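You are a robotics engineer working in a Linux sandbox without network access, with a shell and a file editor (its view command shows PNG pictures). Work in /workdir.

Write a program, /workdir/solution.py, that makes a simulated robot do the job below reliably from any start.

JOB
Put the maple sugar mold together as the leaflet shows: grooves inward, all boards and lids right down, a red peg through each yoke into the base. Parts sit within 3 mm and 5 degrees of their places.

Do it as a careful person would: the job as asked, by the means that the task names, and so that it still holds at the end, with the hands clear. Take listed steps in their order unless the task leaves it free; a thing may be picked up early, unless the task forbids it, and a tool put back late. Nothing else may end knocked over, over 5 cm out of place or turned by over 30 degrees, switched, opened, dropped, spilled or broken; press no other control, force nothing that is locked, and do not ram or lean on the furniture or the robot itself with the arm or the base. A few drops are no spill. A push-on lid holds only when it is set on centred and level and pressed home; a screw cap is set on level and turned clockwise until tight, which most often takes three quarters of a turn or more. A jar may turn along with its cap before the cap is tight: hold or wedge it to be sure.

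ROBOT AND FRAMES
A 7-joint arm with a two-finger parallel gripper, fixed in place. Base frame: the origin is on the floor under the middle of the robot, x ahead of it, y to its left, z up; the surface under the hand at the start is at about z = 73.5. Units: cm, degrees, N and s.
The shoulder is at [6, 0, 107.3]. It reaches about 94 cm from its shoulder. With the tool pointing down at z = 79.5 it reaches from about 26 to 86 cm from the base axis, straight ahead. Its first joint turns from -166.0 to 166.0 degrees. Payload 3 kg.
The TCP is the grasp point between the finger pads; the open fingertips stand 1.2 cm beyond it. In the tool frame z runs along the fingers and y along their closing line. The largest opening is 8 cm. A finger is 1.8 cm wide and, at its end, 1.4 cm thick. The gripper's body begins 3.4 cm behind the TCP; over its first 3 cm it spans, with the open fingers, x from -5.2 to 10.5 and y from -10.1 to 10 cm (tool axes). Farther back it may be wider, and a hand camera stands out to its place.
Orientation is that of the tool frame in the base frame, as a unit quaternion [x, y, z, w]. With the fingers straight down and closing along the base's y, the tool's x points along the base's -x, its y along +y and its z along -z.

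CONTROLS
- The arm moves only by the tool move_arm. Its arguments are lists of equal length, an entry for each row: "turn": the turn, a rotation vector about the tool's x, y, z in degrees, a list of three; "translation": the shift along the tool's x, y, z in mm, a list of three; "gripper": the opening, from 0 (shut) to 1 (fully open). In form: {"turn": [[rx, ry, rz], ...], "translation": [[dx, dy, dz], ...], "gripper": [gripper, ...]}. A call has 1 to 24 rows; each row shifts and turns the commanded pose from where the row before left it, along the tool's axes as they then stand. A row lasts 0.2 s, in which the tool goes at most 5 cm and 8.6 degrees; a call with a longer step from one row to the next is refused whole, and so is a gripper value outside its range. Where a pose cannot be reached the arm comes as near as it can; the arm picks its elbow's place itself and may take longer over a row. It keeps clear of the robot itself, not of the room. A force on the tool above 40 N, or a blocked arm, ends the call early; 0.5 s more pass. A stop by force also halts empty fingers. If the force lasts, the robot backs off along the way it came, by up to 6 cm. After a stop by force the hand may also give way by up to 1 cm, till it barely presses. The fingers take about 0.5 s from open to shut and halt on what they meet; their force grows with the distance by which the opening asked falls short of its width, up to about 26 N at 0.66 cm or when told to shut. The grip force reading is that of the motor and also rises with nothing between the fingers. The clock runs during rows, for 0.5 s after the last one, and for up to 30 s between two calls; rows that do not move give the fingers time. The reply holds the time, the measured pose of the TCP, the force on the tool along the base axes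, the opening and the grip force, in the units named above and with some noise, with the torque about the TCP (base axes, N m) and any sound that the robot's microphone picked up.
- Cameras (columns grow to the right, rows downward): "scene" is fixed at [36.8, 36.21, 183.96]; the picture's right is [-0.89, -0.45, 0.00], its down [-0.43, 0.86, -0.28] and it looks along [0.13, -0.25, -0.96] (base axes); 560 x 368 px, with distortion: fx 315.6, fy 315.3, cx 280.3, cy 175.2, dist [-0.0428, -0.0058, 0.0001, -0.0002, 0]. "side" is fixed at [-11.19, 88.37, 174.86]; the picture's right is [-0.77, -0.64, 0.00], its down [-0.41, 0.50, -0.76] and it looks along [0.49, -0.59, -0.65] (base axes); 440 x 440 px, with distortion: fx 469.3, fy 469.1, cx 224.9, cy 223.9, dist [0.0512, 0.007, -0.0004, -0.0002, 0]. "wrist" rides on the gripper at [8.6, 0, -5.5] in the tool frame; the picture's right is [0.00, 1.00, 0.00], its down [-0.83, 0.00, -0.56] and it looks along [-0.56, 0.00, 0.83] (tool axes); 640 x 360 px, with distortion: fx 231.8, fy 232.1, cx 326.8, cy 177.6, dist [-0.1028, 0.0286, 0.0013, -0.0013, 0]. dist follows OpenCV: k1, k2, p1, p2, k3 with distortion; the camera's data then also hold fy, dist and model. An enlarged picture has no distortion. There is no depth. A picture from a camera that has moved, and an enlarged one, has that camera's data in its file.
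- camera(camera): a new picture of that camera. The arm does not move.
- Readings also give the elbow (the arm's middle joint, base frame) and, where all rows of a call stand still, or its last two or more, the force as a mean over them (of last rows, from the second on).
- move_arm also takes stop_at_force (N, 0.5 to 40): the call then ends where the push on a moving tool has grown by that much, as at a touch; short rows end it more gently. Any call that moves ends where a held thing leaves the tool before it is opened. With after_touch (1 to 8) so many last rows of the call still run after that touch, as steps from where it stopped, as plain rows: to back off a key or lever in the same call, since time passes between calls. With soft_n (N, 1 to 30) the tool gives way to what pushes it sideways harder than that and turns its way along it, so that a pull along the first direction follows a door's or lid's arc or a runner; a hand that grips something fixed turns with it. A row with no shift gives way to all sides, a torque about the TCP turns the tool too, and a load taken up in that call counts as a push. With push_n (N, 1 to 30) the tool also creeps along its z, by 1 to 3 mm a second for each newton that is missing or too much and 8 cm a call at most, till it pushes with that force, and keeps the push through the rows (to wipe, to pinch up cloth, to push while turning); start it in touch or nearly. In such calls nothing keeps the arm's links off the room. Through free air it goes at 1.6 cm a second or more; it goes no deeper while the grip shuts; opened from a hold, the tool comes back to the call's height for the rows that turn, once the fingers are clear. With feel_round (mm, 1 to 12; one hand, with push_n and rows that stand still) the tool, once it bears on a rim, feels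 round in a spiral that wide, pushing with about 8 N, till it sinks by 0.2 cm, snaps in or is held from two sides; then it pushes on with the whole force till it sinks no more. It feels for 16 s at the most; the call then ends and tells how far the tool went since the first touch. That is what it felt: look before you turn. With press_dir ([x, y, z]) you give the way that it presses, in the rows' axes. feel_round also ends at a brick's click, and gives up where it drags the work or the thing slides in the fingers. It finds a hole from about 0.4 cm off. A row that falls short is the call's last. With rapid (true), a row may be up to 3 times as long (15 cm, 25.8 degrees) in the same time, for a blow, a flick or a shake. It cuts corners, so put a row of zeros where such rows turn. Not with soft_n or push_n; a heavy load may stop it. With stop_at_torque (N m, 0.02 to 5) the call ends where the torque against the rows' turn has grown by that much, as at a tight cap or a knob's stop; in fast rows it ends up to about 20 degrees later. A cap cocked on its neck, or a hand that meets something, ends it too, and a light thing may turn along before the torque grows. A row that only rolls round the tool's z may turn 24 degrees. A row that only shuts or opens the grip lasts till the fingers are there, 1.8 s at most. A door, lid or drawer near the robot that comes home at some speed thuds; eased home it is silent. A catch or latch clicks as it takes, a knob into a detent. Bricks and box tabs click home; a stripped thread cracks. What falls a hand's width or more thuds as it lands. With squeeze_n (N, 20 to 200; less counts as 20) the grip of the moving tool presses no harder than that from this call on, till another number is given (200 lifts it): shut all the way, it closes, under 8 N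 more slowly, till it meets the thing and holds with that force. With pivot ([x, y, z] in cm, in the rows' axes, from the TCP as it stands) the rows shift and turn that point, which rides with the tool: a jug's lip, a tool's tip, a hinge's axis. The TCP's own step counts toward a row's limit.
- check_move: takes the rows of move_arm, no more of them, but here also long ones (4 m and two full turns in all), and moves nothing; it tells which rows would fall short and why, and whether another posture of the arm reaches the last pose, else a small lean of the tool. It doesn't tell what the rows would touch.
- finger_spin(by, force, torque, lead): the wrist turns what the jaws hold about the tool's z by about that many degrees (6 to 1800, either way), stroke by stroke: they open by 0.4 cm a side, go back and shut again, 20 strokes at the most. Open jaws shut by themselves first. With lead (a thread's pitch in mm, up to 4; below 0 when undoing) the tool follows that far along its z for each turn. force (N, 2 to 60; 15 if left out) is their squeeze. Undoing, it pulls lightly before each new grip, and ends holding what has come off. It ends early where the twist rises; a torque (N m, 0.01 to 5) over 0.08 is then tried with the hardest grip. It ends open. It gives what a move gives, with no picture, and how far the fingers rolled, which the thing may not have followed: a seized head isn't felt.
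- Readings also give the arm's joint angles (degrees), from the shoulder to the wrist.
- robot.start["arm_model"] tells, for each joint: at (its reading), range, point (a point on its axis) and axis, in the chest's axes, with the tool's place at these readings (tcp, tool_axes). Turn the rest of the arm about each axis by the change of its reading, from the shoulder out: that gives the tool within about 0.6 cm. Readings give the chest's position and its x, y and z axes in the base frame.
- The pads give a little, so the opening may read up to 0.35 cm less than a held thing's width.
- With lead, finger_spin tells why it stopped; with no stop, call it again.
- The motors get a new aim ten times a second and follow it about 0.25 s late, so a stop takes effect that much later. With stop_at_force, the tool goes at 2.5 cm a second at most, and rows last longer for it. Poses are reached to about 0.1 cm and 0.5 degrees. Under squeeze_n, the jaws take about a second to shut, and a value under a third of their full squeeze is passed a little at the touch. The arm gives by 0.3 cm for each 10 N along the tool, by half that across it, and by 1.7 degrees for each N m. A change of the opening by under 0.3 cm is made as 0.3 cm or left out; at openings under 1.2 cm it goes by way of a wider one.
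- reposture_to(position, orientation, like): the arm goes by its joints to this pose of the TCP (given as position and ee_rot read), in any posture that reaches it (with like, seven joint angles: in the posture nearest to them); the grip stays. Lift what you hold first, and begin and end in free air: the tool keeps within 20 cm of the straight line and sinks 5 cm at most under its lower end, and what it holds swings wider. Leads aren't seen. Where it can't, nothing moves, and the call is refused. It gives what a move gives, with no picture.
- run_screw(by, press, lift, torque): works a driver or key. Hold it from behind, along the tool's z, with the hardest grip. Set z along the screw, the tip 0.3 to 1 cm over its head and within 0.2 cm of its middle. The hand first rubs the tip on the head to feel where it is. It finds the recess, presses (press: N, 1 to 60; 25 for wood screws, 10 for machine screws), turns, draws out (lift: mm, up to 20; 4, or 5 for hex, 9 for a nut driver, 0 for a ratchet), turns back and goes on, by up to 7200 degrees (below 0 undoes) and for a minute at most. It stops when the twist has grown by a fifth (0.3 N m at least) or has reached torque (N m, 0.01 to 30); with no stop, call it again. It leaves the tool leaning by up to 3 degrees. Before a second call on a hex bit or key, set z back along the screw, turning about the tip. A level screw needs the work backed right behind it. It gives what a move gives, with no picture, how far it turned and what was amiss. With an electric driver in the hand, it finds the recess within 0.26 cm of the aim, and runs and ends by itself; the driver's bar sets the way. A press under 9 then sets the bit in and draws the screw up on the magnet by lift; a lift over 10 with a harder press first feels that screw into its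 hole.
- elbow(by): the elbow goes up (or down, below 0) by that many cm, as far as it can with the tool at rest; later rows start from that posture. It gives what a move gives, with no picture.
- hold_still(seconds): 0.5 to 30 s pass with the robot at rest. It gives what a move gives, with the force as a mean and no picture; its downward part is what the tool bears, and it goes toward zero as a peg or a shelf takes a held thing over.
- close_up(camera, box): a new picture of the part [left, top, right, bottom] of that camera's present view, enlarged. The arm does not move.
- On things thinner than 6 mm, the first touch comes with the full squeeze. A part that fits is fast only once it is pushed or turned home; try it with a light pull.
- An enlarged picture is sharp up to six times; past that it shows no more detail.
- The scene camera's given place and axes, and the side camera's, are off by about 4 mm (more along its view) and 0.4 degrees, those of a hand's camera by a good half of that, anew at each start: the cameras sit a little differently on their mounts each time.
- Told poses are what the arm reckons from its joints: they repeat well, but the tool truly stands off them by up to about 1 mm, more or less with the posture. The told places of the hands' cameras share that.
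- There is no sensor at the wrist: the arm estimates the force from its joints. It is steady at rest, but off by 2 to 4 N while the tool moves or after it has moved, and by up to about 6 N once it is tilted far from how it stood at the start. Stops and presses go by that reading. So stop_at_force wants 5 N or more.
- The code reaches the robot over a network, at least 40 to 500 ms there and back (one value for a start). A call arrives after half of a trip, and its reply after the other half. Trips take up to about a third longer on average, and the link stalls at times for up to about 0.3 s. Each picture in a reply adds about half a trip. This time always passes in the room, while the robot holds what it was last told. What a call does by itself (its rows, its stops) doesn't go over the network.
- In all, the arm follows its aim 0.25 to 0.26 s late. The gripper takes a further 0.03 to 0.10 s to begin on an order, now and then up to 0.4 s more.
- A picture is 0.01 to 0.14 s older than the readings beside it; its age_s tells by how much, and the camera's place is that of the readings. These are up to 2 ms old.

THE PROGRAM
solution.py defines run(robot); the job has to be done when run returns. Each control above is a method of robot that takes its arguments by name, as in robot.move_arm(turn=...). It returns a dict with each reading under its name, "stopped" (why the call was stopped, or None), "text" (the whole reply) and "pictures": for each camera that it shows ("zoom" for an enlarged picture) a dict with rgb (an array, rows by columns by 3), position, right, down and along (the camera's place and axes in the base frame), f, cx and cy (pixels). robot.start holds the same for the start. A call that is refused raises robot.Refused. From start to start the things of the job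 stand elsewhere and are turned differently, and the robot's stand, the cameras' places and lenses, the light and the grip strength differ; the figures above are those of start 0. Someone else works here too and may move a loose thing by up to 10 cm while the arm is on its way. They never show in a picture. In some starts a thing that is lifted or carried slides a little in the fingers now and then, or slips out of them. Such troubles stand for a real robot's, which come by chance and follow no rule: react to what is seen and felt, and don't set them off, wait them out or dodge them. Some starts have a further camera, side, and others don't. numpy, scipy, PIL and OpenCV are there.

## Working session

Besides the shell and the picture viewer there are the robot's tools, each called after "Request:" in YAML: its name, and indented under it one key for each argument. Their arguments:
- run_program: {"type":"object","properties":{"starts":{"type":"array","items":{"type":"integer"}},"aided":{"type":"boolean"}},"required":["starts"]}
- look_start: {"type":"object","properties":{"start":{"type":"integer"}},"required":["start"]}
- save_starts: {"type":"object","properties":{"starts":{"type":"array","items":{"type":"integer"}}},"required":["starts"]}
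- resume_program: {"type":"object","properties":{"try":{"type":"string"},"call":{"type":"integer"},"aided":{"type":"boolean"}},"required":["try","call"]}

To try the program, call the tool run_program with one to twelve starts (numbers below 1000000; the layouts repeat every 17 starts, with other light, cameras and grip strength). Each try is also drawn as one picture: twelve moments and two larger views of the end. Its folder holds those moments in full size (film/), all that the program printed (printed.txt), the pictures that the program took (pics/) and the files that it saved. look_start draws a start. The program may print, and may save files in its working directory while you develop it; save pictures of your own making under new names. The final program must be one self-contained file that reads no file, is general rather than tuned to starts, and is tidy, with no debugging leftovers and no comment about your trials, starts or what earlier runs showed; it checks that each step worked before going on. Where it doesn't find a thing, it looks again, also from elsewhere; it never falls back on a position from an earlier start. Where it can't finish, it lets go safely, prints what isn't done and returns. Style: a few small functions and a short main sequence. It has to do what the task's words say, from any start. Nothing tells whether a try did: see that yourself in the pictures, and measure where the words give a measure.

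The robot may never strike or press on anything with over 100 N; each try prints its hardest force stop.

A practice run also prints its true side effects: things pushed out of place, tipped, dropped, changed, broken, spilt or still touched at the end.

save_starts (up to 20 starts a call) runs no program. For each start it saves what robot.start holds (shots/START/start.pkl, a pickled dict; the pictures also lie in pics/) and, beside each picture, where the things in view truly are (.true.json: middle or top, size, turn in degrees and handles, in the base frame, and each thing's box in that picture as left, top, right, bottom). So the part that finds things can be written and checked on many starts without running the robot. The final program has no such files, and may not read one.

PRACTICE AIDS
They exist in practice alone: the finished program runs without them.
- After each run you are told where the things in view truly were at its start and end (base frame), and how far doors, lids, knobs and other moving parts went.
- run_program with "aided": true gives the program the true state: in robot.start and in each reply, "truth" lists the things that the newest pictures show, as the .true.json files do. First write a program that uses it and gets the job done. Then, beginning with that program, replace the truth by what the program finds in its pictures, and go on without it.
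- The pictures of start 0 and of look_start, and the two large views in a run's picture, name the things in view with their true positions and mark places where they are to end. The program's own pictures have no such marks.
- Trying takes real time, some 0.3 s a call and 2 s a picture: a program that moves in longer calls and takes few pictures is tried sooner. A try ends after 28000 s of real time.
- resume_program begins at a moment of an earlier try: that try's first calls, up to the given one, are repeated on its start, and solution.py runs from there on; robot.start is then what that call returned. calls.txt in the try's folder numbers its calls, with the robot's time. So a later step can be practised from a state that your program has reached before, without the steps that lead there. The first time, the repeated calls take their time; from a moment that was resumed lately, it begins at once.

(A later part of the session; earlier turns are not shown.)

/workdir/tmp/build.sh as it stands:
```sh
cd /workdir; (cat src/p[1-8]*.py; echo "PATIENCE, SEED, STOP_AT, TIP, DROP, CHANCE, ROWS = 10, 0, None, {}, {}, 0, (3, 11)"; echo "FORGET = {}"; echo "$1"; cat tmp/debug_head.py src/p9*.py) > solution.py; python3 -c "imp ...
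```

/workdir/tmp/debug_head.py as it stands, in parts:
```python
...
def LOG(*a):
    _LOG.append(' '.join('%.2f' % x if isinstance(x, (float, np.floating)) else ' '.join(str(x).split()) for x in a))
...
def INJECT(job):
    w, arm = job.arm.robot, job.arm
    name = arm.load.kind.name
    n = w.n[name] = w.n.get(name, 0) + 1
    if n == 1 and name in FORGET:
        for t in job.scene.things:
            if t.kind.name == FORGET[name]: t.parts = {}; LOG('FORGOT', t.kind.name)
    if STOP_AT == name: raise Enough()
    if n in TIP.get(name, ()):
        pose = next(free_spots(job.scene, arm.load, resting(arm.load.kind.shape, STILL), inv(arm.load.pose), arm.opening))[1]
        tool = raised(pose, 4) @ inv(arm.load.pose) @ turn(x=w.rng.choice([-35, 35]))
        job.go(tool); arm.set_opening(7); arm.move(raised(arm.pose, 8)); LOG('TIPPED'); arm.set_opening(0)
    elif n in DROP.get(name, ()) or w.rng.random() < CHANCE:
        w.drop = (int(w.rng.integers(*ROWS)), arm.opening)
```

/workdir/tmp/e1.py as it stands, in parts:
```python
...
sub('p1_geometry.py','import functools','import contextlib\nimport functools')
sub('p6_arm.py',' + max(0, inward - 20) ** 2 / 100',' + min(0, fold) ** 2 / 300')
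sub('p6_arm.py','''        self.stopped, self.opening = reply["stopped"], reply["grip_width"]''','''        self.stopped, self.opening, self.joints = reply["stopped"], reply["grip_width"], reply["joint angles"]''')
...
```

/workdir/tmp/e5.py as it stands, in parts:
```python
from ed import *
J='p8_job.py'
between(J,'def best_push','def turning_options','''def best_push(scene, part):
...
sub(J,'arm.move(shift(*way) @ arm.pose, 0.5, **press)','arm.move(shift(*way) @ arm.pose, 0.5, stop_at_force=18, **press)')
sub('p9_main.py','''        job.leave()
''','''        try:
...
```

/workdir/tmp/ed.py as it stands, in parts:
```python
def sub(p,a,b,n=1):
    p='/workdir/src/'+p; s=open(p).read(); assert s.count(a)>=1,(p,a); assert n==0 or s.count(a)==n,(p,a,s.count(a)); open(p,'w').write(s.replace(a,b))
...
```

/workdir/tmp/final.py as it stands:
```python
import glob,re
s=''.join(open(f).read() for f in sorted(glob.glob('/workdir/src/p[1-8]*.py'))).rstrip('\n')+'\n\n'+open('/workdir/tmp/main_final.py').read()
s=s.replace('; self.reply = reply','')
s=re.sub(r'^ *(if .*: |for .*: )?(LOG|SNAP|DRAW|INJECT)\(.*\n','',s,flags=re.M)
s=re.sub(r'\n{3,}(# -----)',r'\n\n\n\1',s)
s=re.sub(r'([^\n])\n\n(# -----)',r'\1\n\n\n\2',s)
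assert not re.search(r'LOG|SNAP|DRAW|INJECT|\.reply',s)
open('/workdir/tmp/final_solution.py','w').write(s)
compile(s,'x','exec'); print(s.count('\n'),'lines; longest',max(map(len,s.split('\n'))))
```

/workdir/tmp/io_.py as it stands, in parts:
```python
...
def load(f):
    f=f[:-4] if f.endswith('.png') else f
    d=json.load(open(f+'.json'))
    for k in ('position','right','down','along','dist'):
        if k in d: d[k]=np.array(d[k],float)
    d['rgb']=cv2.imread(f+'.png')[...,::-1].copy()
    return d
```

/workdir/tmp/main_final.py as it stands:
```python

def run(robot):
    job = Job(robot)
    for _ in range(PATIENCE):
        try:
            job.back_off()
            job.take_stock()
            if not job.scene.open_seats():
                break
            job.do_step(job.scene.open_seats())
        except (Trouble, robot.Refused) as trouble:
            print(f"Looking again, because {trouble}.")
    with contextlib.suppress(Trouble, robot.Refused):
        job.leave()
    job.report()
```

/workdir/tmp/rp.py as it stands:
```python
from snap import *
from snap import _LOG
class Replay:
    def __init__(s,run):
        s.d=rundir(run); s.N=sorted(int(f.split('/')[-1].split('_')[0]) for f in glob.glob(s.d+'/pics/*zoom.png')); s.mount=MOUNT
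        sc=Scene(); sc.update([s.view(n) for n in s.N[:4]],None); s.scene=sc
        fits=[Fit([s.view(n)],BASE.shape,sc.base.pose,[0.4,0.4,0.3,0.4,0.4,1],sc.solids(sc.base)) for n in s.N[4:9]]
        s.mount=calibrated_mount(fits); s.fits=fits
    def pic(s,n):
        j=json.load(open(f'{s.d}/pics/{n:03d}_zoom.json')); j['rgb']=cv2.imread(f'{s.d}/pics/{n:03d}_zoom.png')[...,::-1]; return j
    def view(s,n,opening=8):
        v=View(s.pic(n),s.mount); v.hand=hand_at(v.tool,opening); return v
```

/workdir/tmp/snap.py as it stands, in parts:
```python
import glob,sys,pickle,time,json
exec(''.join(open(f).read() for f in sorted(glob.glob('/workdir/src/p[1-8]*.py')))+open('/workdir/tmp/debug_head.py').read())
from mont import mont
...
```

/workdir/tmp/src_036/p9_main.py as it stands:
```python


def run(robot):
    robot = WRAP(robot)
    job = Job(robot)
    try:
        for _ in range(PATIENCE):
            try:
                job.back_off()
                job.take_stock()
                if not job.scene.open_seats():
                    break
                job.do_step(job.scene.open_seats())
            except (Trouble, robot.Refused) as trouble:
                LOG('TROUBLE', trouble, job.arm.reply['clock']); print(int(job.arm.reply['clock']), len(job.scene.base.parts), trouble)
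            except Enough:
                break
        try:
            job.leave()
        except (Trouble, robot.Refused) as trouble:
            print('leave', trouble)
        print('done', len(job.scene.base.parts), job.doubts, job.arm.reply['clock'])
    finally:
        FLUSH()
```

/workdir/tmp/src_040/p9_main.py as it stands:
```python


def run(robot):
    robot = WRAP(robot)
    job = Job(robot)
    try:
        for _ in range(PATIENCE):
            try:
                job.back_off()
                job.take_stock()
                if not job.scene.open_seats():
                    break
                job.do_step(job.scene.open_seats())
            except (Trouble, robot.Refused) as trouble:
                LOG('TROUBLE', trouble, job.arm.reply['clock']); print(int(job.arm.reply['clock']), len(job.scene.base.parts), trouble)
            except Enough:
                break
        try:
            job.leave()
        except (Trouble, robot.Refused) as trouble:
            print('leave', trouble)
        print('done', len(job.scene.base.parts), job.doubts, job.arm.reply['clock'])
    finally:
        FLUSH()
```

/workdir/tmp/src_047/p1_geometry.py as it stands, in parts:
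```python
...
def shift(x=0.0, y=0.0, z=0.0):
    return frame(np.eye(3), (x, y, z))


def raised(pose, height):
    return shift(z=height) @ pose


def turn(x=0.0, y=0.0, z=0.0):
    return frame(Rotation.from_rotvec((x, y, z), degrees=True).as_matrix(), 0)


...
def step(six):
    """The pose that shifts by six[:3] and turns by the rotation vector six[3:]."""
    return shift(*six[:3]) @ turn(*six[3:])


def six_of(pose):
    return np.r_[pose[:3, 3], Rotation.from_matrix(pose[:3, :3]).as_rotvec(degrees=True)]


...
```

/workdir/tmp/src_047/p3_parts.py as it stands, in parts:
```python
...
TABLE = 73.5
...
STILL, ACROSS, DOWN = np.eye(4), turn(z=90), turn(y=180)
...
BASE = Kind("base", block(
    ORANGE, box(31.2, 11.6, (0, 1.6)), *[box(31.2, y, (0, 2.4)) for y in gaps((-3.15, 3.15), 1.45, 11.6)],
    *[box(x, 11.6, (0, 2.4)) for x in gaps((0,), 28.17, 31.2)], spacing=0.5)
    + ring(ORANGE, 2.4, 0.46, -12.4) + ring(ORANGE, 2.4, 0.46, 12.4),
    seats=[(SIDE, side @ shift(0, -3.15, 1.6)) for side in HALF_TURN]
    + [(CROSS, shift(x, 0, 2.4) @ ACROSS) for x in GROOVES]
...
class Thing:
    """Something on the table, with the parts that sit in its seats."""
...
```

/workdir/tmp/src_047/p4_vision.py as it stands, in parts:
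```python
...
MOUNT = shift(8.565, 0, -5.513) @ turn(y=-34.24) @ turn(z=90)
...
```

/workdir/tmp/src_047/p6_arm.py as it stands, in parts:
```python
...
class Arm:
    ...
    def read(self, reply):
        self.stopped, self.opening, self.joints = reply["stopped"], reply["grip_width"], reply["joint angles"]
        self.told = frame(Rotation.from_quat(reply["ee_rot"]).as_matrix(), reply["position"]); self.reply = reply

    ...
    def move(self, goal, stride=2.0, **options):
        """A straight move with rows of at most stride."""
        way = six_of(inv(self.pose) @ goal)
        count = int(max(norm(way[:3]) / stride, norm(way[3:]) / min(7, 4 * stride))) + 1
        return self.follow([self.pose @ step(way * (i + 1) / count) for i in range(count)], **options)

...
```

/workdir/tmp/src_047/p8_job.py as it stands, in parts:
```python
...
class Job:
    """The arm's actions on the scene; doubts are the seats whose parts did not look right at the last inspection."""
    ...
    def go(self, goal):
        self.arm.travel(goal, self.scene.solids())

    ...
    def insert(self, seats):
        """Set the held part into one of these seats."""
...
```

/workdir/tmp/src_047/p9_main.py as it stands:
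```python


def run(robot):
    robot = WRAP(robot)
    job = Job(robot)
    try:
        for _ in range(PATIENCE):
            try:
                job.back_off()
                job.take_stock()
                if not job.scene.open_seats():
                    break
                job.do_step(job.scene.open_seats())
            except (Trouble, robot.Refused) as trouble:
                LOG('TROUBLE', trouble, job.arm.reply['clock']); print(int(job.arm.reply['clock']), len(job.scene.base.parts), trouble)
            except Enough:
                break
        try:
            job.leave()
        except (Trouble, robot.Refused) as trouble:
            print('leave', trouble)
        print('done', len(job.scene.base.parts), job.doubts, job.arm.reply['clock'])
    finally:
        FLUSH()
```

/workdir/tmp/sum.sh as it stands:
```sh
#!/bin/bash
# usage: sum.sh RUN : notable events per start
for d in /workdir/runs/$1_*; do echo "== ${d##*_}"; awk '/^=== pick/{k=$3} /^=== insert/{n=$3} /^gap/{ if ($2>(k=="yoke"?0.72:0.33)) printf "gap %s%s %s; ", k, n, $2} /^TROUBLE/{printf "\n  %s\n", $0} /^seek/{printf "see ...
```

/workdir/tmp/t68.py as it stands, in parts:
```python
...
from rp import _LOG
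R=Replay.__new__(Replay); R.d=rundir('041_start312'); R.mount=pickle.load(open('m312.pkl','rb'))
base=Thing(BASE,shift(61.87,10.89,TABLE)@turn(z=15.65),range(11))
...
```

```bash
cd /workdir/tmp; python3 - <<'E'
s=open('e70.py').read()
s=s.replace("'p6'","'p6_arm.py'").replace("'p7'","'p7_scene.py'").replace("'p8'","'p8_job.py'")
a=s.index("sub('p8_job.py', '''            self.go(raised(lookout, 8.5)"); b=s.index("sub('p8_job.py', 'arm.move(raised(path[0], 3))'")
s=s[:a]+"sub('p8_job.py','raised(lookout, 8.5)','raised(lookout, 7)'); sub('p8_job.py','kind.entry + 2.5','kind.entry + 4')\n"+s[b:]
open('e70.py','w').write(s)
E
python3 e70.py; diff -r src_047 ../src; bash build.sh 'PATIENCE=14'
```

```text
diff -r src_047/p6_arm.py ../src/p6_arm.py
111a112,116
>     def approach(self, goal):
>         """A slow straight move among the things, which ends at a touch."""
>         if not self.move(goal, 0.5, stop_at_force=12):
>             raise Trouble("something is in the way")
> 
166c171,173
<             self.move(shift(*middle + gain * errors.mean(0)) @ turn(*gain * twist) @ shift(*-middle) @ self.pose)
---
>             nudge = shift(*middle + gain * errors.mean(0)) @ turn(*gain * twist) @ shift(*-middle)
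>             if not self.move(nudge @ self.pose, stop_at_force=12):
>                 break
diff -r src_047/p7_scene.py ../src/p7_scene.py
128,129c128,132
<     def refit(self):
<         """Fit the known things to the views; forget loose parts that have gone, and search for anything else."""
---
>     def refit(self, load):
>         """Fit the known things to the views and search for those that have gone.
> 
>         Loose parts that are not seen are forgotten, unless a load may be hiding them.
>         """
133c136,139
<             if support <= (PLAIN if thing.kind in PARTS and not thing.upright else SEEN):
---
>             if thing.kind not in PARTS and support <= SEEN:
>                 self.remove(thing)
>                 unsure.append((support, thing))
>             elif thing.kind in PARTS and support <= (SEEN if thing.upright else PLAIN) and not load:
135d140
<                 unsure += [(support, thing)] * (thing.kind not in PARTS)
144c149
<         self.refit()
---
>         self.refit(load)
diff -r src_047/p8_job.py ../src/p8_job.py
266c266,269
<     """The arm's actions on the scene; doubts are the seats whose parts did not look right at the last inspection."""
---
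>     """The arm's actions on the scene.
> 
>     doubts: the seats whose parts did not look right at the last inspection; carried: the load at the last survey.
>     """
269c272
<         self.arm, self.scene, self.surveys, self.doubts = Arm(robot), Scene(), 0, []
---
>         self.arm, self.scene, self.surveys, self.doubts, self.carried = Arm(robot), Scene(), 0, [], None
357c360
<         """Find out afresh where everything is and what is done."""
---
>         """Find out afresh where everything is and what is done; a part that keeps giving trouble is put aside."""
368a372,375
>         if arm.load and arm.load is self.carried:
>             self.put_aside()
>             raise Trouble("a part had to be put aside")
>         self.carried = arm.load
386c393
<         arm.move(backed(goal, 3))
---
>         arm.approach(backed(goal, 3))
475c482,484
<         arm.settle(raised(pose, 1.5) @ inv(arm.load.pose), arm.load.corners[[0, 7]], 0.1)
---
>         above = raised(pose, 1.5) @ inv(arm.load.pose)
>         arm.approach(above)
>         arm.settle(above, arm.load.corners[[0, 7]], 0.1)
534c543
<         arm.move(tool(-0.45, 0.2, 1.6, 13))
---
>         arm.approach(tool(-0.45, 0.2, 1.6, 13))
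550c559
<             arm.move(raised(above, 0.6))
---
>             arm.approach(raised(above, 0.6))
594,595c603,604
<             lookout = raised(scene.base.pose @ BASE.seats[seat][1], kind.entry + 2.5) @ same @ inv(arm.load.pose)
<             self.go(raised(lookout, 8.5) @ shift(5) if kind is SIDE else lookout)
---
>             lookout = raised(scene.base.pose @ BASE.seats[seat][1], kind.entry + 4) @ same @ inv(arm.load.pose)
>             self.go(raised(lookout, 7) @ shift(5) if kind is SIDE else lookout)
633c642
<         arm.move(raised(path[0], 3))
---
>         arm.approach(raised(path[0], 3))
```

Request:
resume_program:
  try: "041_start312"
  call: 488

```text
start 312: the program ran to its end; ended at 1576 s after 395 calls; force stops 0; side effects: none; picture: runs/048_start312/film.png
truly, at the start (base frame, cm): sugar mold base middle [62.1, 11.0, 74.7], turned 16.0 degrees; grooved side board middle [74.9, 43.9, 76.9], turned -95.0 degrees; grooved side board middle [69.5, 44.4, 76.9], turned 85.0 degrees; cross board middle [51.0, 42.1, 76.5], turned -94.0 degrees; cross board middle [50.7, 38.0, 76.5], turned -94.0 degrees; cross board middle [50.4, 33.8, 76.5], turned -94.0 degrees; cross board middle [50.2, 29.6, 76.5], turned -94.0 degrees; cross board middle [49.9, 25.4, 76.5], turned -94.0 degrees; dark yoke middle [49.2, -11.2, 75.1], turned 102.0 degrees; red peg middle [62.5, -33.2, 78.4], turned -72.0 degrees; dark yoke middle [53.2, -19.7, 75.1], turned -95.0 degrees; red peg middle [67.2, -31.6, 78.4], turned -72.0 degrees; press lid middle [63.1, -10.7, 75.3], turned -69.0 degrees; press lid middle [67.1, -22.6, 75.3], turned -97.0 degrees; press lid middle [81.9, -10.7, 75.3], turned -68.0 degrees; press lid middle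 [79.7, -20.9, 75.3], turned -114.0 degrees
truly, at the end (base frame, cm): sugar mold base middle [61.9, 10.9, 74.7], turned 15.0 degrees; grooved side board middle [62.7, 7.8, 77.9], turned -165.0 degrees; grooved side board middle [61.0, 14.0, 77.9], turned 15.0 degrees; cross board middle [56.8, 9.5, 78.3], turned -165.0 degrees; cross board middle [51.8, 8.1, 78.3], turned 15.0 degrees; cross board middle [61.8, 10.9, 78.3], turned 16.0 degrees; dark yoke middle [50.0, 7.6, 79.7], turned -165.0 degrees; red peg middle [49.9, 7.6, 79.1], turned -61.0 degrees; dark yoke middle [73.8, 14.1, 79.7], turned 15.0 degrees; red peg middle [73.8, 14.1, 79.1], turned -40.0 degrees; press lid middle [69.5, 12.6, 82.2], turned 16.0 degrees; press lid middle [59.5, 10.1, 81.7], turned 15.0 degrees; press lid middle [64.6, 11.2, 82.2], turned 15.0 degrees; press lid middle [54.2, 8.9, 81.7], turned -165.0 degrees
838 0 the base is not in sight
906 0 the base is not where it was
961 0 the base is not where it was
1017 0 the base is not where it was
1070 0 the base is not where it was
1134 0 the base is not where it was
1189 0 the base is not where it was
1242 0 the base is not where it was
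1297 0 the base is not where it was
1352 0 the base is not where it was
1405 0 the base is not where it was
1460 0 the base is not where it was
1515 0 the base is not where it was
1569 0 the base is not where it was
done 0 [] 1575.5
```

```bash
cd /workdir/tmp; python3 - <<'E'
from rp import *
print(repr(six_of(inv(MOUNT)@pickle.load(open('m312.pkl','rb'))).round(3).tolist()))
E
python3 - <<'E'
import sys; sys.path.insert(0,'/workdir/tmp')
from ed import *
sub('p9_main.py','    job = Job(robot)\n','''    job = Job(robot)
    if PRESET:
        mount, (x, y, a), seats = PRESET
        job.arm.mount = MOUNT @ step(np.array(mount))
        job.scene.base = Thing(BASE, shift(x, y, TABLE) @ turn(z=a), seats)
        job.scene.things, job.scene.absent = [job.scene.base], [Thing(t.kind, STILL) for t in job.scene.absent[1:]]
''')
s=open('/workdir/tmp/build.sh').read().replace('echo "FORGET = {}"','echo "FORGET, PRESET = {}, None"'); open('/workdir/tmp/build.sh','w').write(s)
s=open('/workdir/tmp/debug_head.py').read().replace('''    if STOP_AT == name''','''    if n == 1 and FORGET.get(name) == 'loose':
        job.scene.things = [t for t in job.scene.things if t.kind.name != name]; LOG('FORGOT loose')
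    if STOP_AT == name'''); open('/workdir/tmp/debug_head.py','w').write(s)
E
```

```text
[0.211, 0.012, -0.222, -0.01, -0.138, 0.001]
```

```bash
cd /workdir/tmp; bash build.sh 'PATIENCE=10; PRESET=([0.211, 0.012, -0.222, -0.01, -0.138, 0.001],(61.87,10.89,15.65),range(15))'
```

```text
(no output)
```

Request:
resume_program:
  try: "041_start312"
  call: 488

```text
start 312: the program ran to its end; ended at 1039 s after 116 calls; force stops 0; side effects: none; picture: runs/049_start312/film.png
truly, at the start (base frame, cm): sugar mold base middle [62.1, 11.0, 74.7], turned 16.0 degrees; grooved side board middle [74.9, 43.9, 76.9], turned -95.0 degrees; grooved side board middle [69.5, 44.4, 76.9], turned 85.0 degrees; cross board middle [51.0, 42.1, 76.5], turned -94.0 degrees; cross board middle [50.7, 38.0, 76.5], turned -94.0 degrees; cross board middle [50.4, 33.8, 76.5], turned -94.0 degrees; cross board middle [50.2, 29.6, 76.5], turned -94.0 degrees; cross board middle [49.9, 25.4, 76.5], turned -94.0 degrees; dark yoke middle [49.2, -11.2, 75.1], turned 102.0 degrees; red peg middle [62.5, -33.2, 78.4], turned -72.0 degrees; dark yoke middle [53.2, -19.7, 75.1], turned -95.0 degrees; red peg middle [67.2, -31.6, 78.4], turned -72.0 degrees; press lid middle [63.1, -10.7, 75.3], turned -69.0 degrees; press lid middle [67.1, -22.6, 75.3], turned -97.0 degrees; press lid middle [81.9, -10.7, 75.3], turned -68.0 degrees; press lid middle [79.7, -20.9, 75.3], turned -114.0 degrees
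truly, at the end (base frame, cm): sugar mold base middle [61.9, 10.9, 74.7], turned 15.0 degrees; grooved side board middle [62.7, 7.8, 77.9], turned -165.0 degrees; grooved side board middle [61.0, 14.0, 77.9], turned 15.0 degrees; cross board middle [56.8, 9.5, 78.3], turned -165.0 degrees; cross board middle [51.8, 8.1, 78.3], turned 15.0 degrees; cross board middle [61.8, 10.9, 78.3], turned 15.0 degrees; cross board middle [66.9, 12.3, 78.3], turned 15.0 degrees; cross board middle [71.9, 13.6, 78.3], turned 15.0 degrees; dark yoke middle [50.0, 7.6, 79.7], turned -165.0 degrees; red peg middle [49.9, 7.6, 79.1], turned -61.0 degrees; dark yoke middle [73.8, 14.1, 79.7], turned 15.0 degrees; red peg middle [73.8, 14.1, 79.1], turned -40.0 degrees; press lid middle [69.5, 12.9, 81.7], turned 15.0 degrees; press lid middle [59.5, 10.1, 81.7], turned 15.0 degrees; press lid middle [64.5, 11.6, 81.7], turned 15.0 degrees; press lid middle [54.2, 8.9, 81.7], turned -165.0 degrees
done 15 [] 1039.3
```

```bash
cd /workdir/tmp; bash build.sh 'PATIENCE=10; FORGET={"lid":"loose"}; PRESET=([0.211, 0.012, -0.222, -0.01, -0.138, 0.001],(61.87,10.89,15.65),range(15))'
```

```text
(no output)
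```

Request:
resume_program:
  try: "041_start312"
  call: 488

```text
start 312: the program ran to its end; ended at 1306 s after 238 calls; force stops 0; side effects: none; picture: runs/050_start312/film.png
truly, at the start (base frame, cm): sugar mold base middle [62.1, 11.0, 74.7], turned 16.0 degrees; grooved side board middle [74.9, 43.9, 76.9], turned -95.0 degrees; grooved side board middle [69.5, 44.4, 76.9], turned 85.0 degrees; cross board middle [51.0, 42.1, 76.5], turned -94.0 degrees; cross board middle [50.7, 38.0, 76.5], turned -94.0 degrees; cross board middle [50.4, 33.8, 76.5], turned -94.0 degrees; cross board middle [50.2, 29.6, 76.5], turned -94.0 degrees; cross board middle [49.9, 25.4, 76.5], turned -94.0 degrees; dark yoke middle [49.2, -11.2, 75.1], turned 102.0 degrees; red peg middle [62.5, -33.2, 78.4], turned -72.0 degrees; dark yoke middle [53.2, -19.7, 75.1], turned -95.0 degrees; red peg middle [67.2, -31.6, 78.4], turned -72.0 degrees; press lid middle [63.1, -10.7, 75.3], turned -69.0 degrees; press lid middle [67.1, -22.6, 75.3], turned -97.0 degrees; press lid middle [81.9, -10.7, 75.3], turned -68.0 degrees; press lid middle [79.7, -20.9, 75.3], turned -114.0 degrees
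truly, at the end (base frame, cm): sugar mold base middle [61.9, 10.9, 74.7], turned 15.0 degrees; grooved side board middle [62.7, 7.8, 77.9], turned -165.0 degrees; grooved side board middle [61.0, 14.0, 77.9], turned 15.0 degrees; cross board middle [56.8, 9.5, 78.3], turned -165.0 degrees; cross board middle [51.8, 8.1, 78.3], turned 15.0 degrees; cross board middle [61.8, 10.9, 78.3], turned 15.0 degrees; cross board middle [66.9, 12.3, 78.3], turned 15.0 degrees; cross board middle [71.9, 13.6, 78.3], turned 15.0 degrees; dark yoke middle [50.0, 7.6, 79.7], turned -165.0 degrees; red peg middle [49.9, 7.6, 79.1], turned -61.0 degrees; dark yoke middle [73.8, 14.1, 79.7], turned 15.0 degrees; red peg middle [73.8, 14.1, 79.1], turned -40.0 degrees; press lid middle [69.4, 12.9, 81.7], turned 15.0 degrees; press lid middle [59.5, 10.1, 81.7], turned 15.0 degrees; press lid middle [64.3, 11.6, 81.7], turned 15.0 degrees; press lid middle [54.2, 8.9, 81.7], turned -165.0 degrees
969 13 the base is not where it was
1019 13 the base is not where it was
1063 13 a part had to be put aside
done 15 [] 1305.6
```

```bash
cd /workdir; cp tmp/final_solution.py solution.py; grep -v "^  *part\|^part\|^snap\|rack\|leaflet\|peg block" runs/049_start312/log.txt | cut -c1-170 | head -120
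```

```text
confirm base 0.69 6359 [-0.01 -0.02 0.16 0.15 0.04 -0.17]
confirm base 0.78 1725 [ 0.01 0. -0.01 0.17 -0.05 0.16]
sits 14 0.62 469 [-0.28 -0.03 0.52 -0.36 7.15 0.59] 1.00 #0
seek lid 12 [69.38 12.96 75.3 ] 0.51 [ 69.59 12.34 80.48 -5.87 -8.04 -73.9 ]
sits 13 0.49 393 [-0.3 -0.15 0.43 0.38 5. 0.17] 0.83 #4
seek lid 12 [64.37 11.56 75.3 ] 0.56 [ 64.72 10.93 80.47 -8.43 6.37 105.46]
sits 12 0.87 443 [-0.08 -0.12 0.11 0.41 0.53 -0.11] 0.21 #8
sits 11 0.82 440 [ 0.11 0.03 0.14 0.19 -0.7 -0.41] 0.24 #8
sits 10 0.86 105 [-0.02 -0.05 0.06 -0.05 -0.05 0.02] 0.08 #8
sits 9 0.84 114 [ 0.07 0.03 0.11 0.67 -0.09 0.06] 0.16 #8
=== pick lid [ 64.72 10.93 80.47 -8.43 6.37 105.46] grip [ 0. 0. 3. -0. -0. -90.] -0.00 1.80 4.20 [ 4.71 -9.1 -0.76] 918.90
confirm lid 0.87 209 [ 0.02 0.05 0.01 -0.23 0.31 -0.11] #9
settle 2 [[0.4, -0.3]]
grip 1.70 37.60 [-0.5, -0.2, -0.6]
=== insert 13 941.80
hold 0.52 178 [-0.04 0.03 0. 0.04 -0.54 -0.1 ] 1.70 #10
confirm base 0.53 547 [ 0.1 0.01 0.01 0.12 0.21 -0.14] #11
settle 1 [[-0.2, -0.2], [-0.2, -0.2]]
enter [[24.0, 20.6, 5.2], [-24.0, -21.4, 5.1]] [-0.3, 0.1, 0.6]
STOP stopped in row 5: the force on the tool change [-0.4, -0.5, 1.5] [64.48, 11.54, 83.01] 953.30
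gap 0.09 [[23.9, 20.3, 1.0], [-24.1, -21.7, 0.9]] [-0.4, -0.5, 1.5] [-0.12, -0.19, 0.11]
confirm base 0.56 563 [-0.01 0.02 0. 0.02 0.28 0.04] #12
sits 13 0.92 175 [-0.01 0.01 0.06 -0.5 0.75 -0.33] 0.13 #12
=== pick lid [ 69.59 12.34 80.48 -5.87 -8.04 -73.9 ] grip [ 0. 0. 3. 0. -0. 90.] 0.00 1.80 4.20 [ 4.52 -9.23 -0.87] 958.10
confirm lid 0.84 191 [ 0.01 0.04 -0.03 -0.07 0.41 -0.28] #13
settle 3 [[0.4, 0.1]]
grip 1.70 41.20 [-0.1, 1.0, 0.2]
=== insert 14 971.60
hold 0.55 179 [-0.02 0.03 -0.01 -0.01 -0.4 -0.18] 1.70 #14
confirm base 0.76 516 [-0. -0.04 0.09 0.01 -0.05 0.07] #15
settle 5 [[0.1, -0.1], [0.0, -0.2]]
enter [[23.8, 21.1, 4.5], [-24.2, -20.8, 4.6]] [0.7, 0.0, 2.0]
STOP stopped in row 5: the force on the tool change [0.5, 0.2, 1.5] [69.53, 12.91, 83.02] 986.30
gap 0.03 [[24.4, 21.7, 0.5], [-23.8, -20.1, 0.2]] [0.5, 0.2, 1.5] [-0.01, -0.05, 0.04]
confirm base 0.85 644 [-0.02 0.01 -0.05 -0.1 0.35 -0.15] #16
sits 14 0.91 175 [-0.01 0.02 0.12 -1.22 0.64 -0.34] 0.22 #16
confirm base 0.87 6557 [-0.19 0.08 0.1 0.05 -0.26 -0.09]
confirm base 0.85 1726 [ 0.1 -0.09 -0.02 0.18 -0.03 0.26]
sits 14 0.82 473 [-0.05 -0.12 0.08 -0.09 0.57 -0.34] 0.17 #17
sits 13 0.83 444 [-0.05 -0.11 0.13 -0.29 0.94 -0.29] 0.23 #17
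sits 12 0.89 377 [-0.09 -0.12 0.09 0.33 0.54 -0.02] 0.20 #17
sits 11 0.78 440 [ 0.11 0.04 0.14 0.35 -0.62 -0.28] 0.23 #17
sits 10 0.87 115 [-0.01 -0.03 0.06 0.08 -0.08 0.02] 0.08 #17
sits 9 0.87 115 [ 0.04 0. 0.1 0.33 0.33 -0. ] 0.13 #17
untangle [-59.0, 41.9, 75.5, 118.0, -41.2, 58.7, -78.8]
peak MB 237 cpu 36.95
```

```bash
cd /workdir/tmp; bash sum.sh 050; grep "STOP\|confirm base" ../runs/050_start312/log.txt | cut -c1-120; python3 final.py && python3 lint.py && cp final_solution.py ../solution.py; cp -r ../src src_051
```

```text
== start312
seek lid 6; seek lid 12; seek lid 12; 
  TROUBLE the base is not where it was 969.10

  TROUBLE the base is not where it was 1019.40
set; 
  TROUBLE a part had to be put aside 1063.30
seek lid 12; seek lid 6; seek lid 6; 
confirm base 0.70 6424 [-0.04 -0. 0.15 0.12 0.04 -0.18]
confirm base 0.72 1732 [ 0.05 -0.04 0.01 0.08 -0.1 0.17]
confirm base 0.37 544 [ 0.03 0.03 0.02 0.08 0.18 -0.19] #14
confirm base 0.85 5555 [-0.09 0.11 0.12 0.04 0.18 -0.13]
confirm base 0.68 2436 [ 0.1 -0.1 -0.01 0.18 -0.13 0.12]
confirm base 0.41 542 [ 0.02 0.03 0.03 0.1 0.18 -0.12] #17
confirm base 0.79 5155 [-0.12 0.02 0.09 -0.04 0.07 -0.06]
STOP stopped in row 9: the force on the tool change [-1.2, 0.6, 2.4] [60.01, -8.0, 76.59] 1059.80
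confirm base 0.79 6125 [ 0.02 0.05 0.08 -0.04 0.07 0.01]
confirm base 0.84 2021 [ 0.13 -0.05 0.03 0.08 -0.08 0.06]
confirm base 0.54 545 [ 0.09 0.05 0. 0.03 0.26 -0.16] #31
STOP stopped in row 5: the force on the tool change [0.4, 1.1, 1.3] [64.45, 11.55, 82.96] 1223.40
confirm base 0.58 718 [-0.03 -0.02 -0.01 0.07 0.21 0.05] #32
confirm base 0.73 520 [-0.04 -0.01 0.05 -0.13 -0.1 -0.07] #35
STOP stopped in row 5: the force on the tool change [-0.5, 2.0, 2.0] [69.48, 12.95, 82.86] 1254.10
confirm base 0.75 632 [-0.02 -0.01 -0.05 -0.12 0.16 -0.17] #36
confirm base 0.86 6502 [-0.14 0.07 0.09 0.1 -0.21 0.11]
confirm base 0.88 1685 [ 0.16 -0.07 0. 0.13 -0.04 0.26]
1725 lines; longest 120
unused def run
over120 0
```

Request:
run_program:
  starts: [320,321,322,323,324,325]

```text
start 320: the program ran to its end; ended at 1116 s after 636 calls; force stops 0; side effects: none; picture: runs/051_start320/film.png
truly, at the start (base frame, cm): sugar mold base middle [66.0, 12.5, 74.7], turned -84.0 degrees; grooved side board middle [71.1, 48.7, 76.9], turned -98.0 degrees; grooved side board middle [65.7, 49.4, 76.9], turned 82.0 degrees; cross board middle [54.1, 52.7, 76.5], turned -100.0 degrees; cross board middle [53.3, 48.5, 76.5], turned -100.0 degrees; cross board middle [52.6, 44.4, 76.5], turned -100.0 degrees; cross board middle [51.8, 40.3, 76.5], turned -100.0 degrees; cross board middle [51.1, 36.1, 76.5], turned -100.0 degrees; dark yoke middle [49.5, -0.2, 75.1], turned 0.0 degrees; red peg middle [54.3, -30.5, 78.4], turned -118.0 degrees; dark yoke middle [51.7, -13.3, 75.1], turned -71.0 degrees; red peg middle [58.7, -32.9, 78.4], turned -118.0 degrees; press lid middle [61.9, -9.8, 75.3], turned -75.0 degrees; press lid middle [67.9, -25.2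, 75.3], turned -92.0 degrees; press lid middle [72.4, -10.0, 75.3], turned 104.0 degrees; press lid middle [77.1, -20.8, 75.3], turned -80.0 degrees
truly, at the end (base frame, cm): sugar mold base middle [66.1, 12.3, 74.7], turned -84.0 degrees; grooved side board middle [69.2, 12.6, 77.9], turned -84.0 degrees; grooved side board middle [62.9, 11.9, 77.9], turned 96.0 degrees; cross board middle [67.1, 1.9, 78.3], turned 96.0 degrees; cross board middle [66.7, 7.0, 78.3], turned 96.0 degrees; cross board middle [66.1, 12.2, 78.3], turned 96.0 degrees; cross board middle [65.6, 17.4, 78.3], turned 96.0 degrees; cross board middle [65.0, 22.5, 78.3], turned 96.0 degrees; dark yoke middle [64.9, 24.5, 79.7], turned -84.0 degrees; red peg middle [64.8, 24.6, 79.1], turned -24.0 degrees; dark yoke middle [67.3, -0.1, 79.7], turned -84.0 degrees; red peg middle [67.3, -0.1, 79.1], turned -31.0 degrees; press lid middle [65.4, 19.9, 81.7], turned -84.0 degrees; press lid middle [66.4, 9.5, 81.7], turned -85.0 degrees; press lid middle [65.8, 14.8, 81.7], turned -84.0 degrees; press lid middle [66.8, 4.4, 81.7], turned -85.0 degrees
Looking again, because the lid fell out of the fingers.
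Looking again, because the lid fell out of the fingers.
Looking again, because the lid fell out of the fingers.
Looking again, because the lid fell out of the fingers.
The mold is put together.

start 321: the program ran to its end; ended at 920 s after 552 calls; force stops 0; side effects: none; picture: runs/051_start321/film.png
truly, at the start (base frame, cm): sugar mold base middle [56.9, 15.7, 74.7], turned 8.0 degrees; grooved side board middle [72.5, 45.9, 76.9], turned -91.0 degrees; grooved side board middle [67.1, 45.9, 76.9], turned 89.0 degrees; cross board middle [54.3, 47.0, 76.5], turned -125.0 degrees; cross board middle [51.9, 43.6, 76.5], turned -125.0 degrees; cross board middle [49.4, 40.1, 76.5], turned -125.0 degrees; cross board middle [47.0, 36.7, 76.5], turned -125.0 degrees; cross board middle [44.6, 33.3, 76.5], turned -125.0 degrees; dark yoke middle [45.2, -6.2, 75.1], turned 169.0 degrees; red peg middle [60.5, -30.1, 78.4], turned -103.0 degrees; dark yoke middle [43.5, -18.6, 75.1], turned -103.0 degrees; red peg middle [65.3, -31.3, 78.4], turned -103.0 degrees; press lid middle [57.2, -9.7, 75.3], turned -120.0 degrees; press lid middle [61.2, -21.9, 75.3], turned -78.0 degrees; press lid middle [70.6, 0.5, 75.3], turned -74.0 degrees; press lid middle [71.3, -17.2, 75.3], turned -110.0 degrees
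truly, at the end (base frame, cm): sugar mold base middle [56.8, 15.6, 74.7], turned 8.0 degrees; grooved side board middle [57.2, 12.4, 77.9], turned -172.0 degrees; grooved side board middle [56.4, 18.7, 77.9], turned 8.0 degrees; cross board middle [51.6, 14.9, 78.3], turned -173.0 degrees; cross board middle [56.8, 15.6, 78.3], turned -173.0 degrees; cross board middle [62.0, 16.3, 78.3], turned -173.0 degrees; cross board middle [67.1, 17.0, 78.3], turned -173.0 degrees; cross board middle [46.5, 14.2, 78.3], turned -173.0 degrees; dark yoke middle [44.5, 13.7, 79.7], turned -172.0 degrees; red peg middle [69.1, 17.2, 79.1], turned -22.0 degrees; dark yoke middle [69.1, 17.2, 79.7], turned 8.0 degrees; red peg middle [44.5, 13.8, 79.1], turned -52.0 degrees; press lid middle [64.6, 16.6, 81.7], turned -172.0 degrees; press lid middle [54.3, 15.1, 81.7], turned 7.0 degrees; press lid middle [59.5, 15.8, 81.7], turned 8.0 degrees; press lid middle [49.1, 14.4, 81.7], turned 7.0 degrees
Looking again, because the lid is not where it was.
The mold is put together.

start 322: the program ran to its end; ended at 878 s after 534 calls; force stops 0; side effects: none; picture: runs/051_start322/film.png
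truly, at the start (base frame, cm): sugar mold base middle [52.3, 22.1, 74.7], turned 25.0 degrees; grooved side board middle [65.2, 50.1, 76.9], turned -94.0 degrees; grooved side board middle [59.8, 50.5, 76.9], turned 86.0 degrees; cross board middle [46.2, 59.0, 76.5], turned -87.0 degrees; cross board middle [46.5, 54.8, 76.5], turned -87.0 degrees; cross board middle [46.7, 50.7, 76.5], turned -87.0 degrees; cross board middle [47.0, 46.5, 76.5], turned -87.0 degrees; cross board middle [47.2, 42.3, 76.5], turned -87.0 degrees; dark yoke middle [44.9, 0.9, 75.1], turned -32.0 degrees; red peg middle [42.1, -20.9, 78.4], turned -122.0 degrees; dark yoke middle [42.4, -9.9, 75.1], turned 101.0 degrees; red peg middle [46.3, -23.5, 78.4], turned -122.0 degrees; press lid middle [55.3, 1.5, 75.3], turned -79.0 degrees; press lid middle [54.2, -12.2, 75.3], turned -122.0 degrees; press lid middle [65.2, -5.1, 75.3], turned -127.0 degrees; press lid middle [76.3, -16.3, 75.3], turned -81.0 degrees
truly, at the end (base frame, cm): sugar mold base middle [52.3, 22.1, 74.7], turned 25.0 degrees; grooved side board middle [53.7, 19.2, 77.9], turned -155.0 degrees; grooved side board middle [51.1, 24.9, 77.9], turned 25.0 degrees; cross board middle [61.8, 26.5, 78.3], turned -155.0 degrees; cross board middle [52.4, 22.1, 78.3], turned -155.0 degrees; cross board middle [47.7, 19.8, 78.3], turned -155.0 degrees; cross board middle [43.0, 17.6, 78.3], turned -155.0 degrees; cross board middle [57.1, 24.3, 78.3], turned 25.0 degrees; dark yoke middle [41.1, 16.8, 79.7], turned 25.0 degrees; red peg middle [41.1, 16.8, 79.1], turned -67.0 degrees; dark yoke middle [63.6, 27.4, 79.7], turned -155.0 degrees; red peg middle [63.6, 27.4, 79.1], turned -95.0 degrees; press lid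 middle [45.3, 18.8, 81.7], turned -155.0 degrees; press lid middle [54.8, 23.1, 81.7], turned -155.0 degrees; press lid middle [59.5, 25.4, 81.7], turned -155.0 degrees; press lid middle [50.1, 21.0, 81.7], turned 25.0 degrees
The mold is put together.

start 323: the program ran to its end; ended at 924 s after 533 calls; force stops 0; side effects: none; picture: runs/051_start323/film.png
truly, at the start (base frame, cm): sugar mold base middle [63.4, 6.3, 74.7], turned 119.0 degrees; grooved side board middle [73.2, 41.0, 76.9], turned -97.0 degrees; grooved side board middle [67.9, 41.7, 76.9], turned 83.0 degrees; cross board middle [54.4, 46.2, 76.5], turned -101.0 degrees; cross board middle [53.5, 42.1, 76.5], turned -101.0 degrees; cross board middle [52.7, 38.0, 76.5], turned -101.0 degrees; cross board middle [51.9, 33.9, 76.5], turned -101.0 degrees; cross board middle [51.1, 29.7, 76.5], turned -101.0 degrees; dark yoke middle [48.7, -14.7, 75.1], turned -63.0 degrees; red peg middle [50.5, -33.3, 78.4], turned -119.0 degrees; dark yoke middle [56.1, -24.2, 75.1], turned -49.0 degrees; red peg middle [54.9, -35.7, 78.4], turned -119.0 degrees; press lid middle [67.5, -16.7, 75.3], turned -88.0 degrees; press lid middle [67.4, -28.1, 75.3], turned -91.0 degrees; press lid middle [81.8, -16.8, 75.3], turned -75.0 degrees; press lid middle [79.4, -28.9, 75.3], turned -57.0 degrees
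truly, at the end (base frame, cm): sugar mold base middle [63.5, 6.3, 74.7], turned 120.0 degrees; grooved side board middle [66.3, 7.9, 77.9], turned -60.0 degrees; grooved side board middle [60.7, 4.8, 77.9], turned 120.0 degrees; cross board middle [68.7, -2.7, 78.3], turned 119.0 degrees; cross board middle [66.1, 1.8, 78.3], turned 119.0 degrees; cross board middle [63.6, 6.4, 78.3], turned 119.0 degrees; cross board middle [61.0, 10.9, 78.3], turned 119.0 degrees; cross board middle [58.5, 15.5, 78.3], turned -61.0 degrees; dark yoke middle [69.7, -4.5, 79.7], turned -61.0 degrees; red peg middle [57.5, 17.1, 79.1], turned -30.0 degrees; dark yoke middle [57.4, 17.1, 79.7], turned -61.0 degrees; red peg middle [69.7, -4.4, 79.1], turned -61.0 degrees; press lid middle [59.8, 13.2, 81.7], turned -61.0 degrees; press lid middle [64.9, 4.1, 81.7], turned -61.0 degrees; press lid middle [62.3, 8.7, 81.7], turned -60.0 degrees; press lid middle [67.5, -0.4, 81.7], turned -61.0 degrees
The mold is put together.

start 324: the program ran to its end; ended at 1023 s after 545 calls; force stops 0; side effects: none; picture: runs/051_start324/film.png
truly, at the start (base frame, cm): sugar mold base middle [60.7, 9.2, 74.7], turned 22.0 degrees; grooved side board middle [75.6, 39.9, 76.9], turned -78.0 degrees; grooved side board middle [70.3, 38.7, 76.9], turned 102.0 degrees; cross board middle [58.3, 41.2, 76.5], turned -83.0 degrees; cross board middle [58.8, 37.1, 76.5], turned -83.0 degrees; cross board middle [59.2, 32.9, 76.5], turned -83.0 degrees; cross board middle [59.7, 28.7, 76.5], turned -83.0 degrees; cross board middle [60.2, 24.5, 76.5], turned -83.0 degrees; dark yoke middle [55.3, -6.7, 75.1], turned -117.0 degrees; red peg middle [53.8, -26.9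, 78.4], turned -68.0 degrees; dark yoke middle [49.3, -18.9, 75.1], turned -85.0 degrees; red peg middle [58.5, -25.0, 78.4], turned -68.0 degrees; press lid middle [68.1, -13.3, 75.3], turned -82.0 degrees; press lid middle [68.2, -22.0, 75.3], turned -90.0 degrees; press lid middle [76.7, -9.2, 75.3], turned -101.0 degrees; press lid middle [79.5, -22.2, 75.3], turned -53.0 degrees
truly, at the end (base frame, cm): sugar mold base middle [60.5, 9.1, 74.7], turned 22.0 degrees; grooved side board middle [61.7, 6.1, 77.9], turned -158.0 degrees; grooved side board middle [59.3, 12.0, 77.9], turned 22.0 degrees; cross board middle [50.9, 5.1, 78.3], turned 22.0 degrees; cross board middle [55.7, 7.1, 78.3], turned 22.0 degrees; cross board middle [60.5, 9.1, 78.3], turned 22.0 degrees; cross board middle [65.3, 11.1, 78.3], turned 22.0 degrees; cross board middle [70.1, 13.1, 78.3], turned 22.0 degrees; dark yoke middle [71.9, 13.7, 79.7], turned 22.0 degrees; red peg middle [49.0, 4.3, 79.1], turned -67.0 degrees; dark yoke middle [49.0, 4.2, 79.7], turned 22.0 degrees; red peg middle [71.9, 13.7, 79.1], turned -38.0 degrees; press lid middle [62.9, 10.0, 81.7], turned 22.0 degrees; press lid middle [58.2, 8.0, 81.7], turned 22.0 degrees; press lid middle [53.4, 6.0, 81.7], turned 22.0 degrees; press lid middle [67.7, 12.0, 81.7], turned 22.0 degrees
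The mold is put together.

start 325: the program ran to its end; ended at 1051 s after 534 calls; force stops 0; side effects: none; picture: runs/051_start325/film.png
truly, at the start (base frame, cm): sugar mold base middle [62.2, 18.8, 74.7], turned -159.0 degrees; grooved side board middle [74.4, 55.3, 76.9], turned -69.0 degrees; grooved side board middle [69.3, 53.4, 76.9], turned 111.0 degrees; cross board middle [51.6, 52.1, 76.5], turned -90.0 degrees; cross board middle [51.6, 47.9, 76.5], turned -90.0 degrees; cross board middle [51.6, 43.7, 76.5], turned -90.0 degrees; cross board middle [51.6, 39.5, 76.5], turned -90.0 degrees; cross board middle [51.6, 35.3, 76.5], turned -90.0 degrees; dark yoke middle [49.3, -5.3, 75.1], turned -77.0 degrees; red peg middle [52.2, -24.3, 78.4], turned -60.0 degrees; dark yoke middle [49.6, -12.9, 75.1], turned -119.0 degrees; red peg middle [56.5, -21.7, 78.4], turned -60.0 degrees; press lid middle [69.1, 0.6, 75.3], turned -91.0 degrees; press lid middle [67.7, -7.7, 75.3], turned -115.0 degrees; press lid middle [79.5, -8.5, 75.3], turned -81.0 degrees; press lid middle [74.4, -18.1, 75.3], turned 81.0 degrees
truly, at the end (base frame, cm): sugar mold base middle [62.0, 18.7, 74.7], turned -159.0 degrees; grooved side board middle [63.1, 15.8, 77.9], turned -159.0 degrees; grooved side board middle [60.8, 21.7, 77.9], turned 21.0 degrees; cross board middle [66.8, 20.7, 78.3], turned -159.0 degrees; cross board middle [62.0, 18.7, 78.3], turned -159.0 degrees; cross board middle [52.2, 15.0, 78.3], turned 21.0 degrees; cross board middle [57.1, 16.9, 78.3], turned 22.0 degrees; cross board middle [71.6, 22.6, 78.3], turned 21.0 degrees; dark yoke middle [50.4, 14.2, 79.7], turned 21.0 degrees; red peg middle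 [50.4, 14.2, 79.1], turned -38.0 degrees; dark yoke middle [73.5, 23.3, 79.7], turned 21.0 degrees; red peg middle [73.5, 23.3, 79.1], turned -39.0 degrees; press lid middle [59.5, 17.9, 81.7], turned -158.0 degrees; press lid middle [54.7, 15.9, 81.7], turned -159.0 degrees; press lid middle [69.2, 21.7, 81.7], turned 21.0 degrees; press lid middle [64.5, 19.8, 81.7], turned -159.0 degrees
The mold is put together.
```

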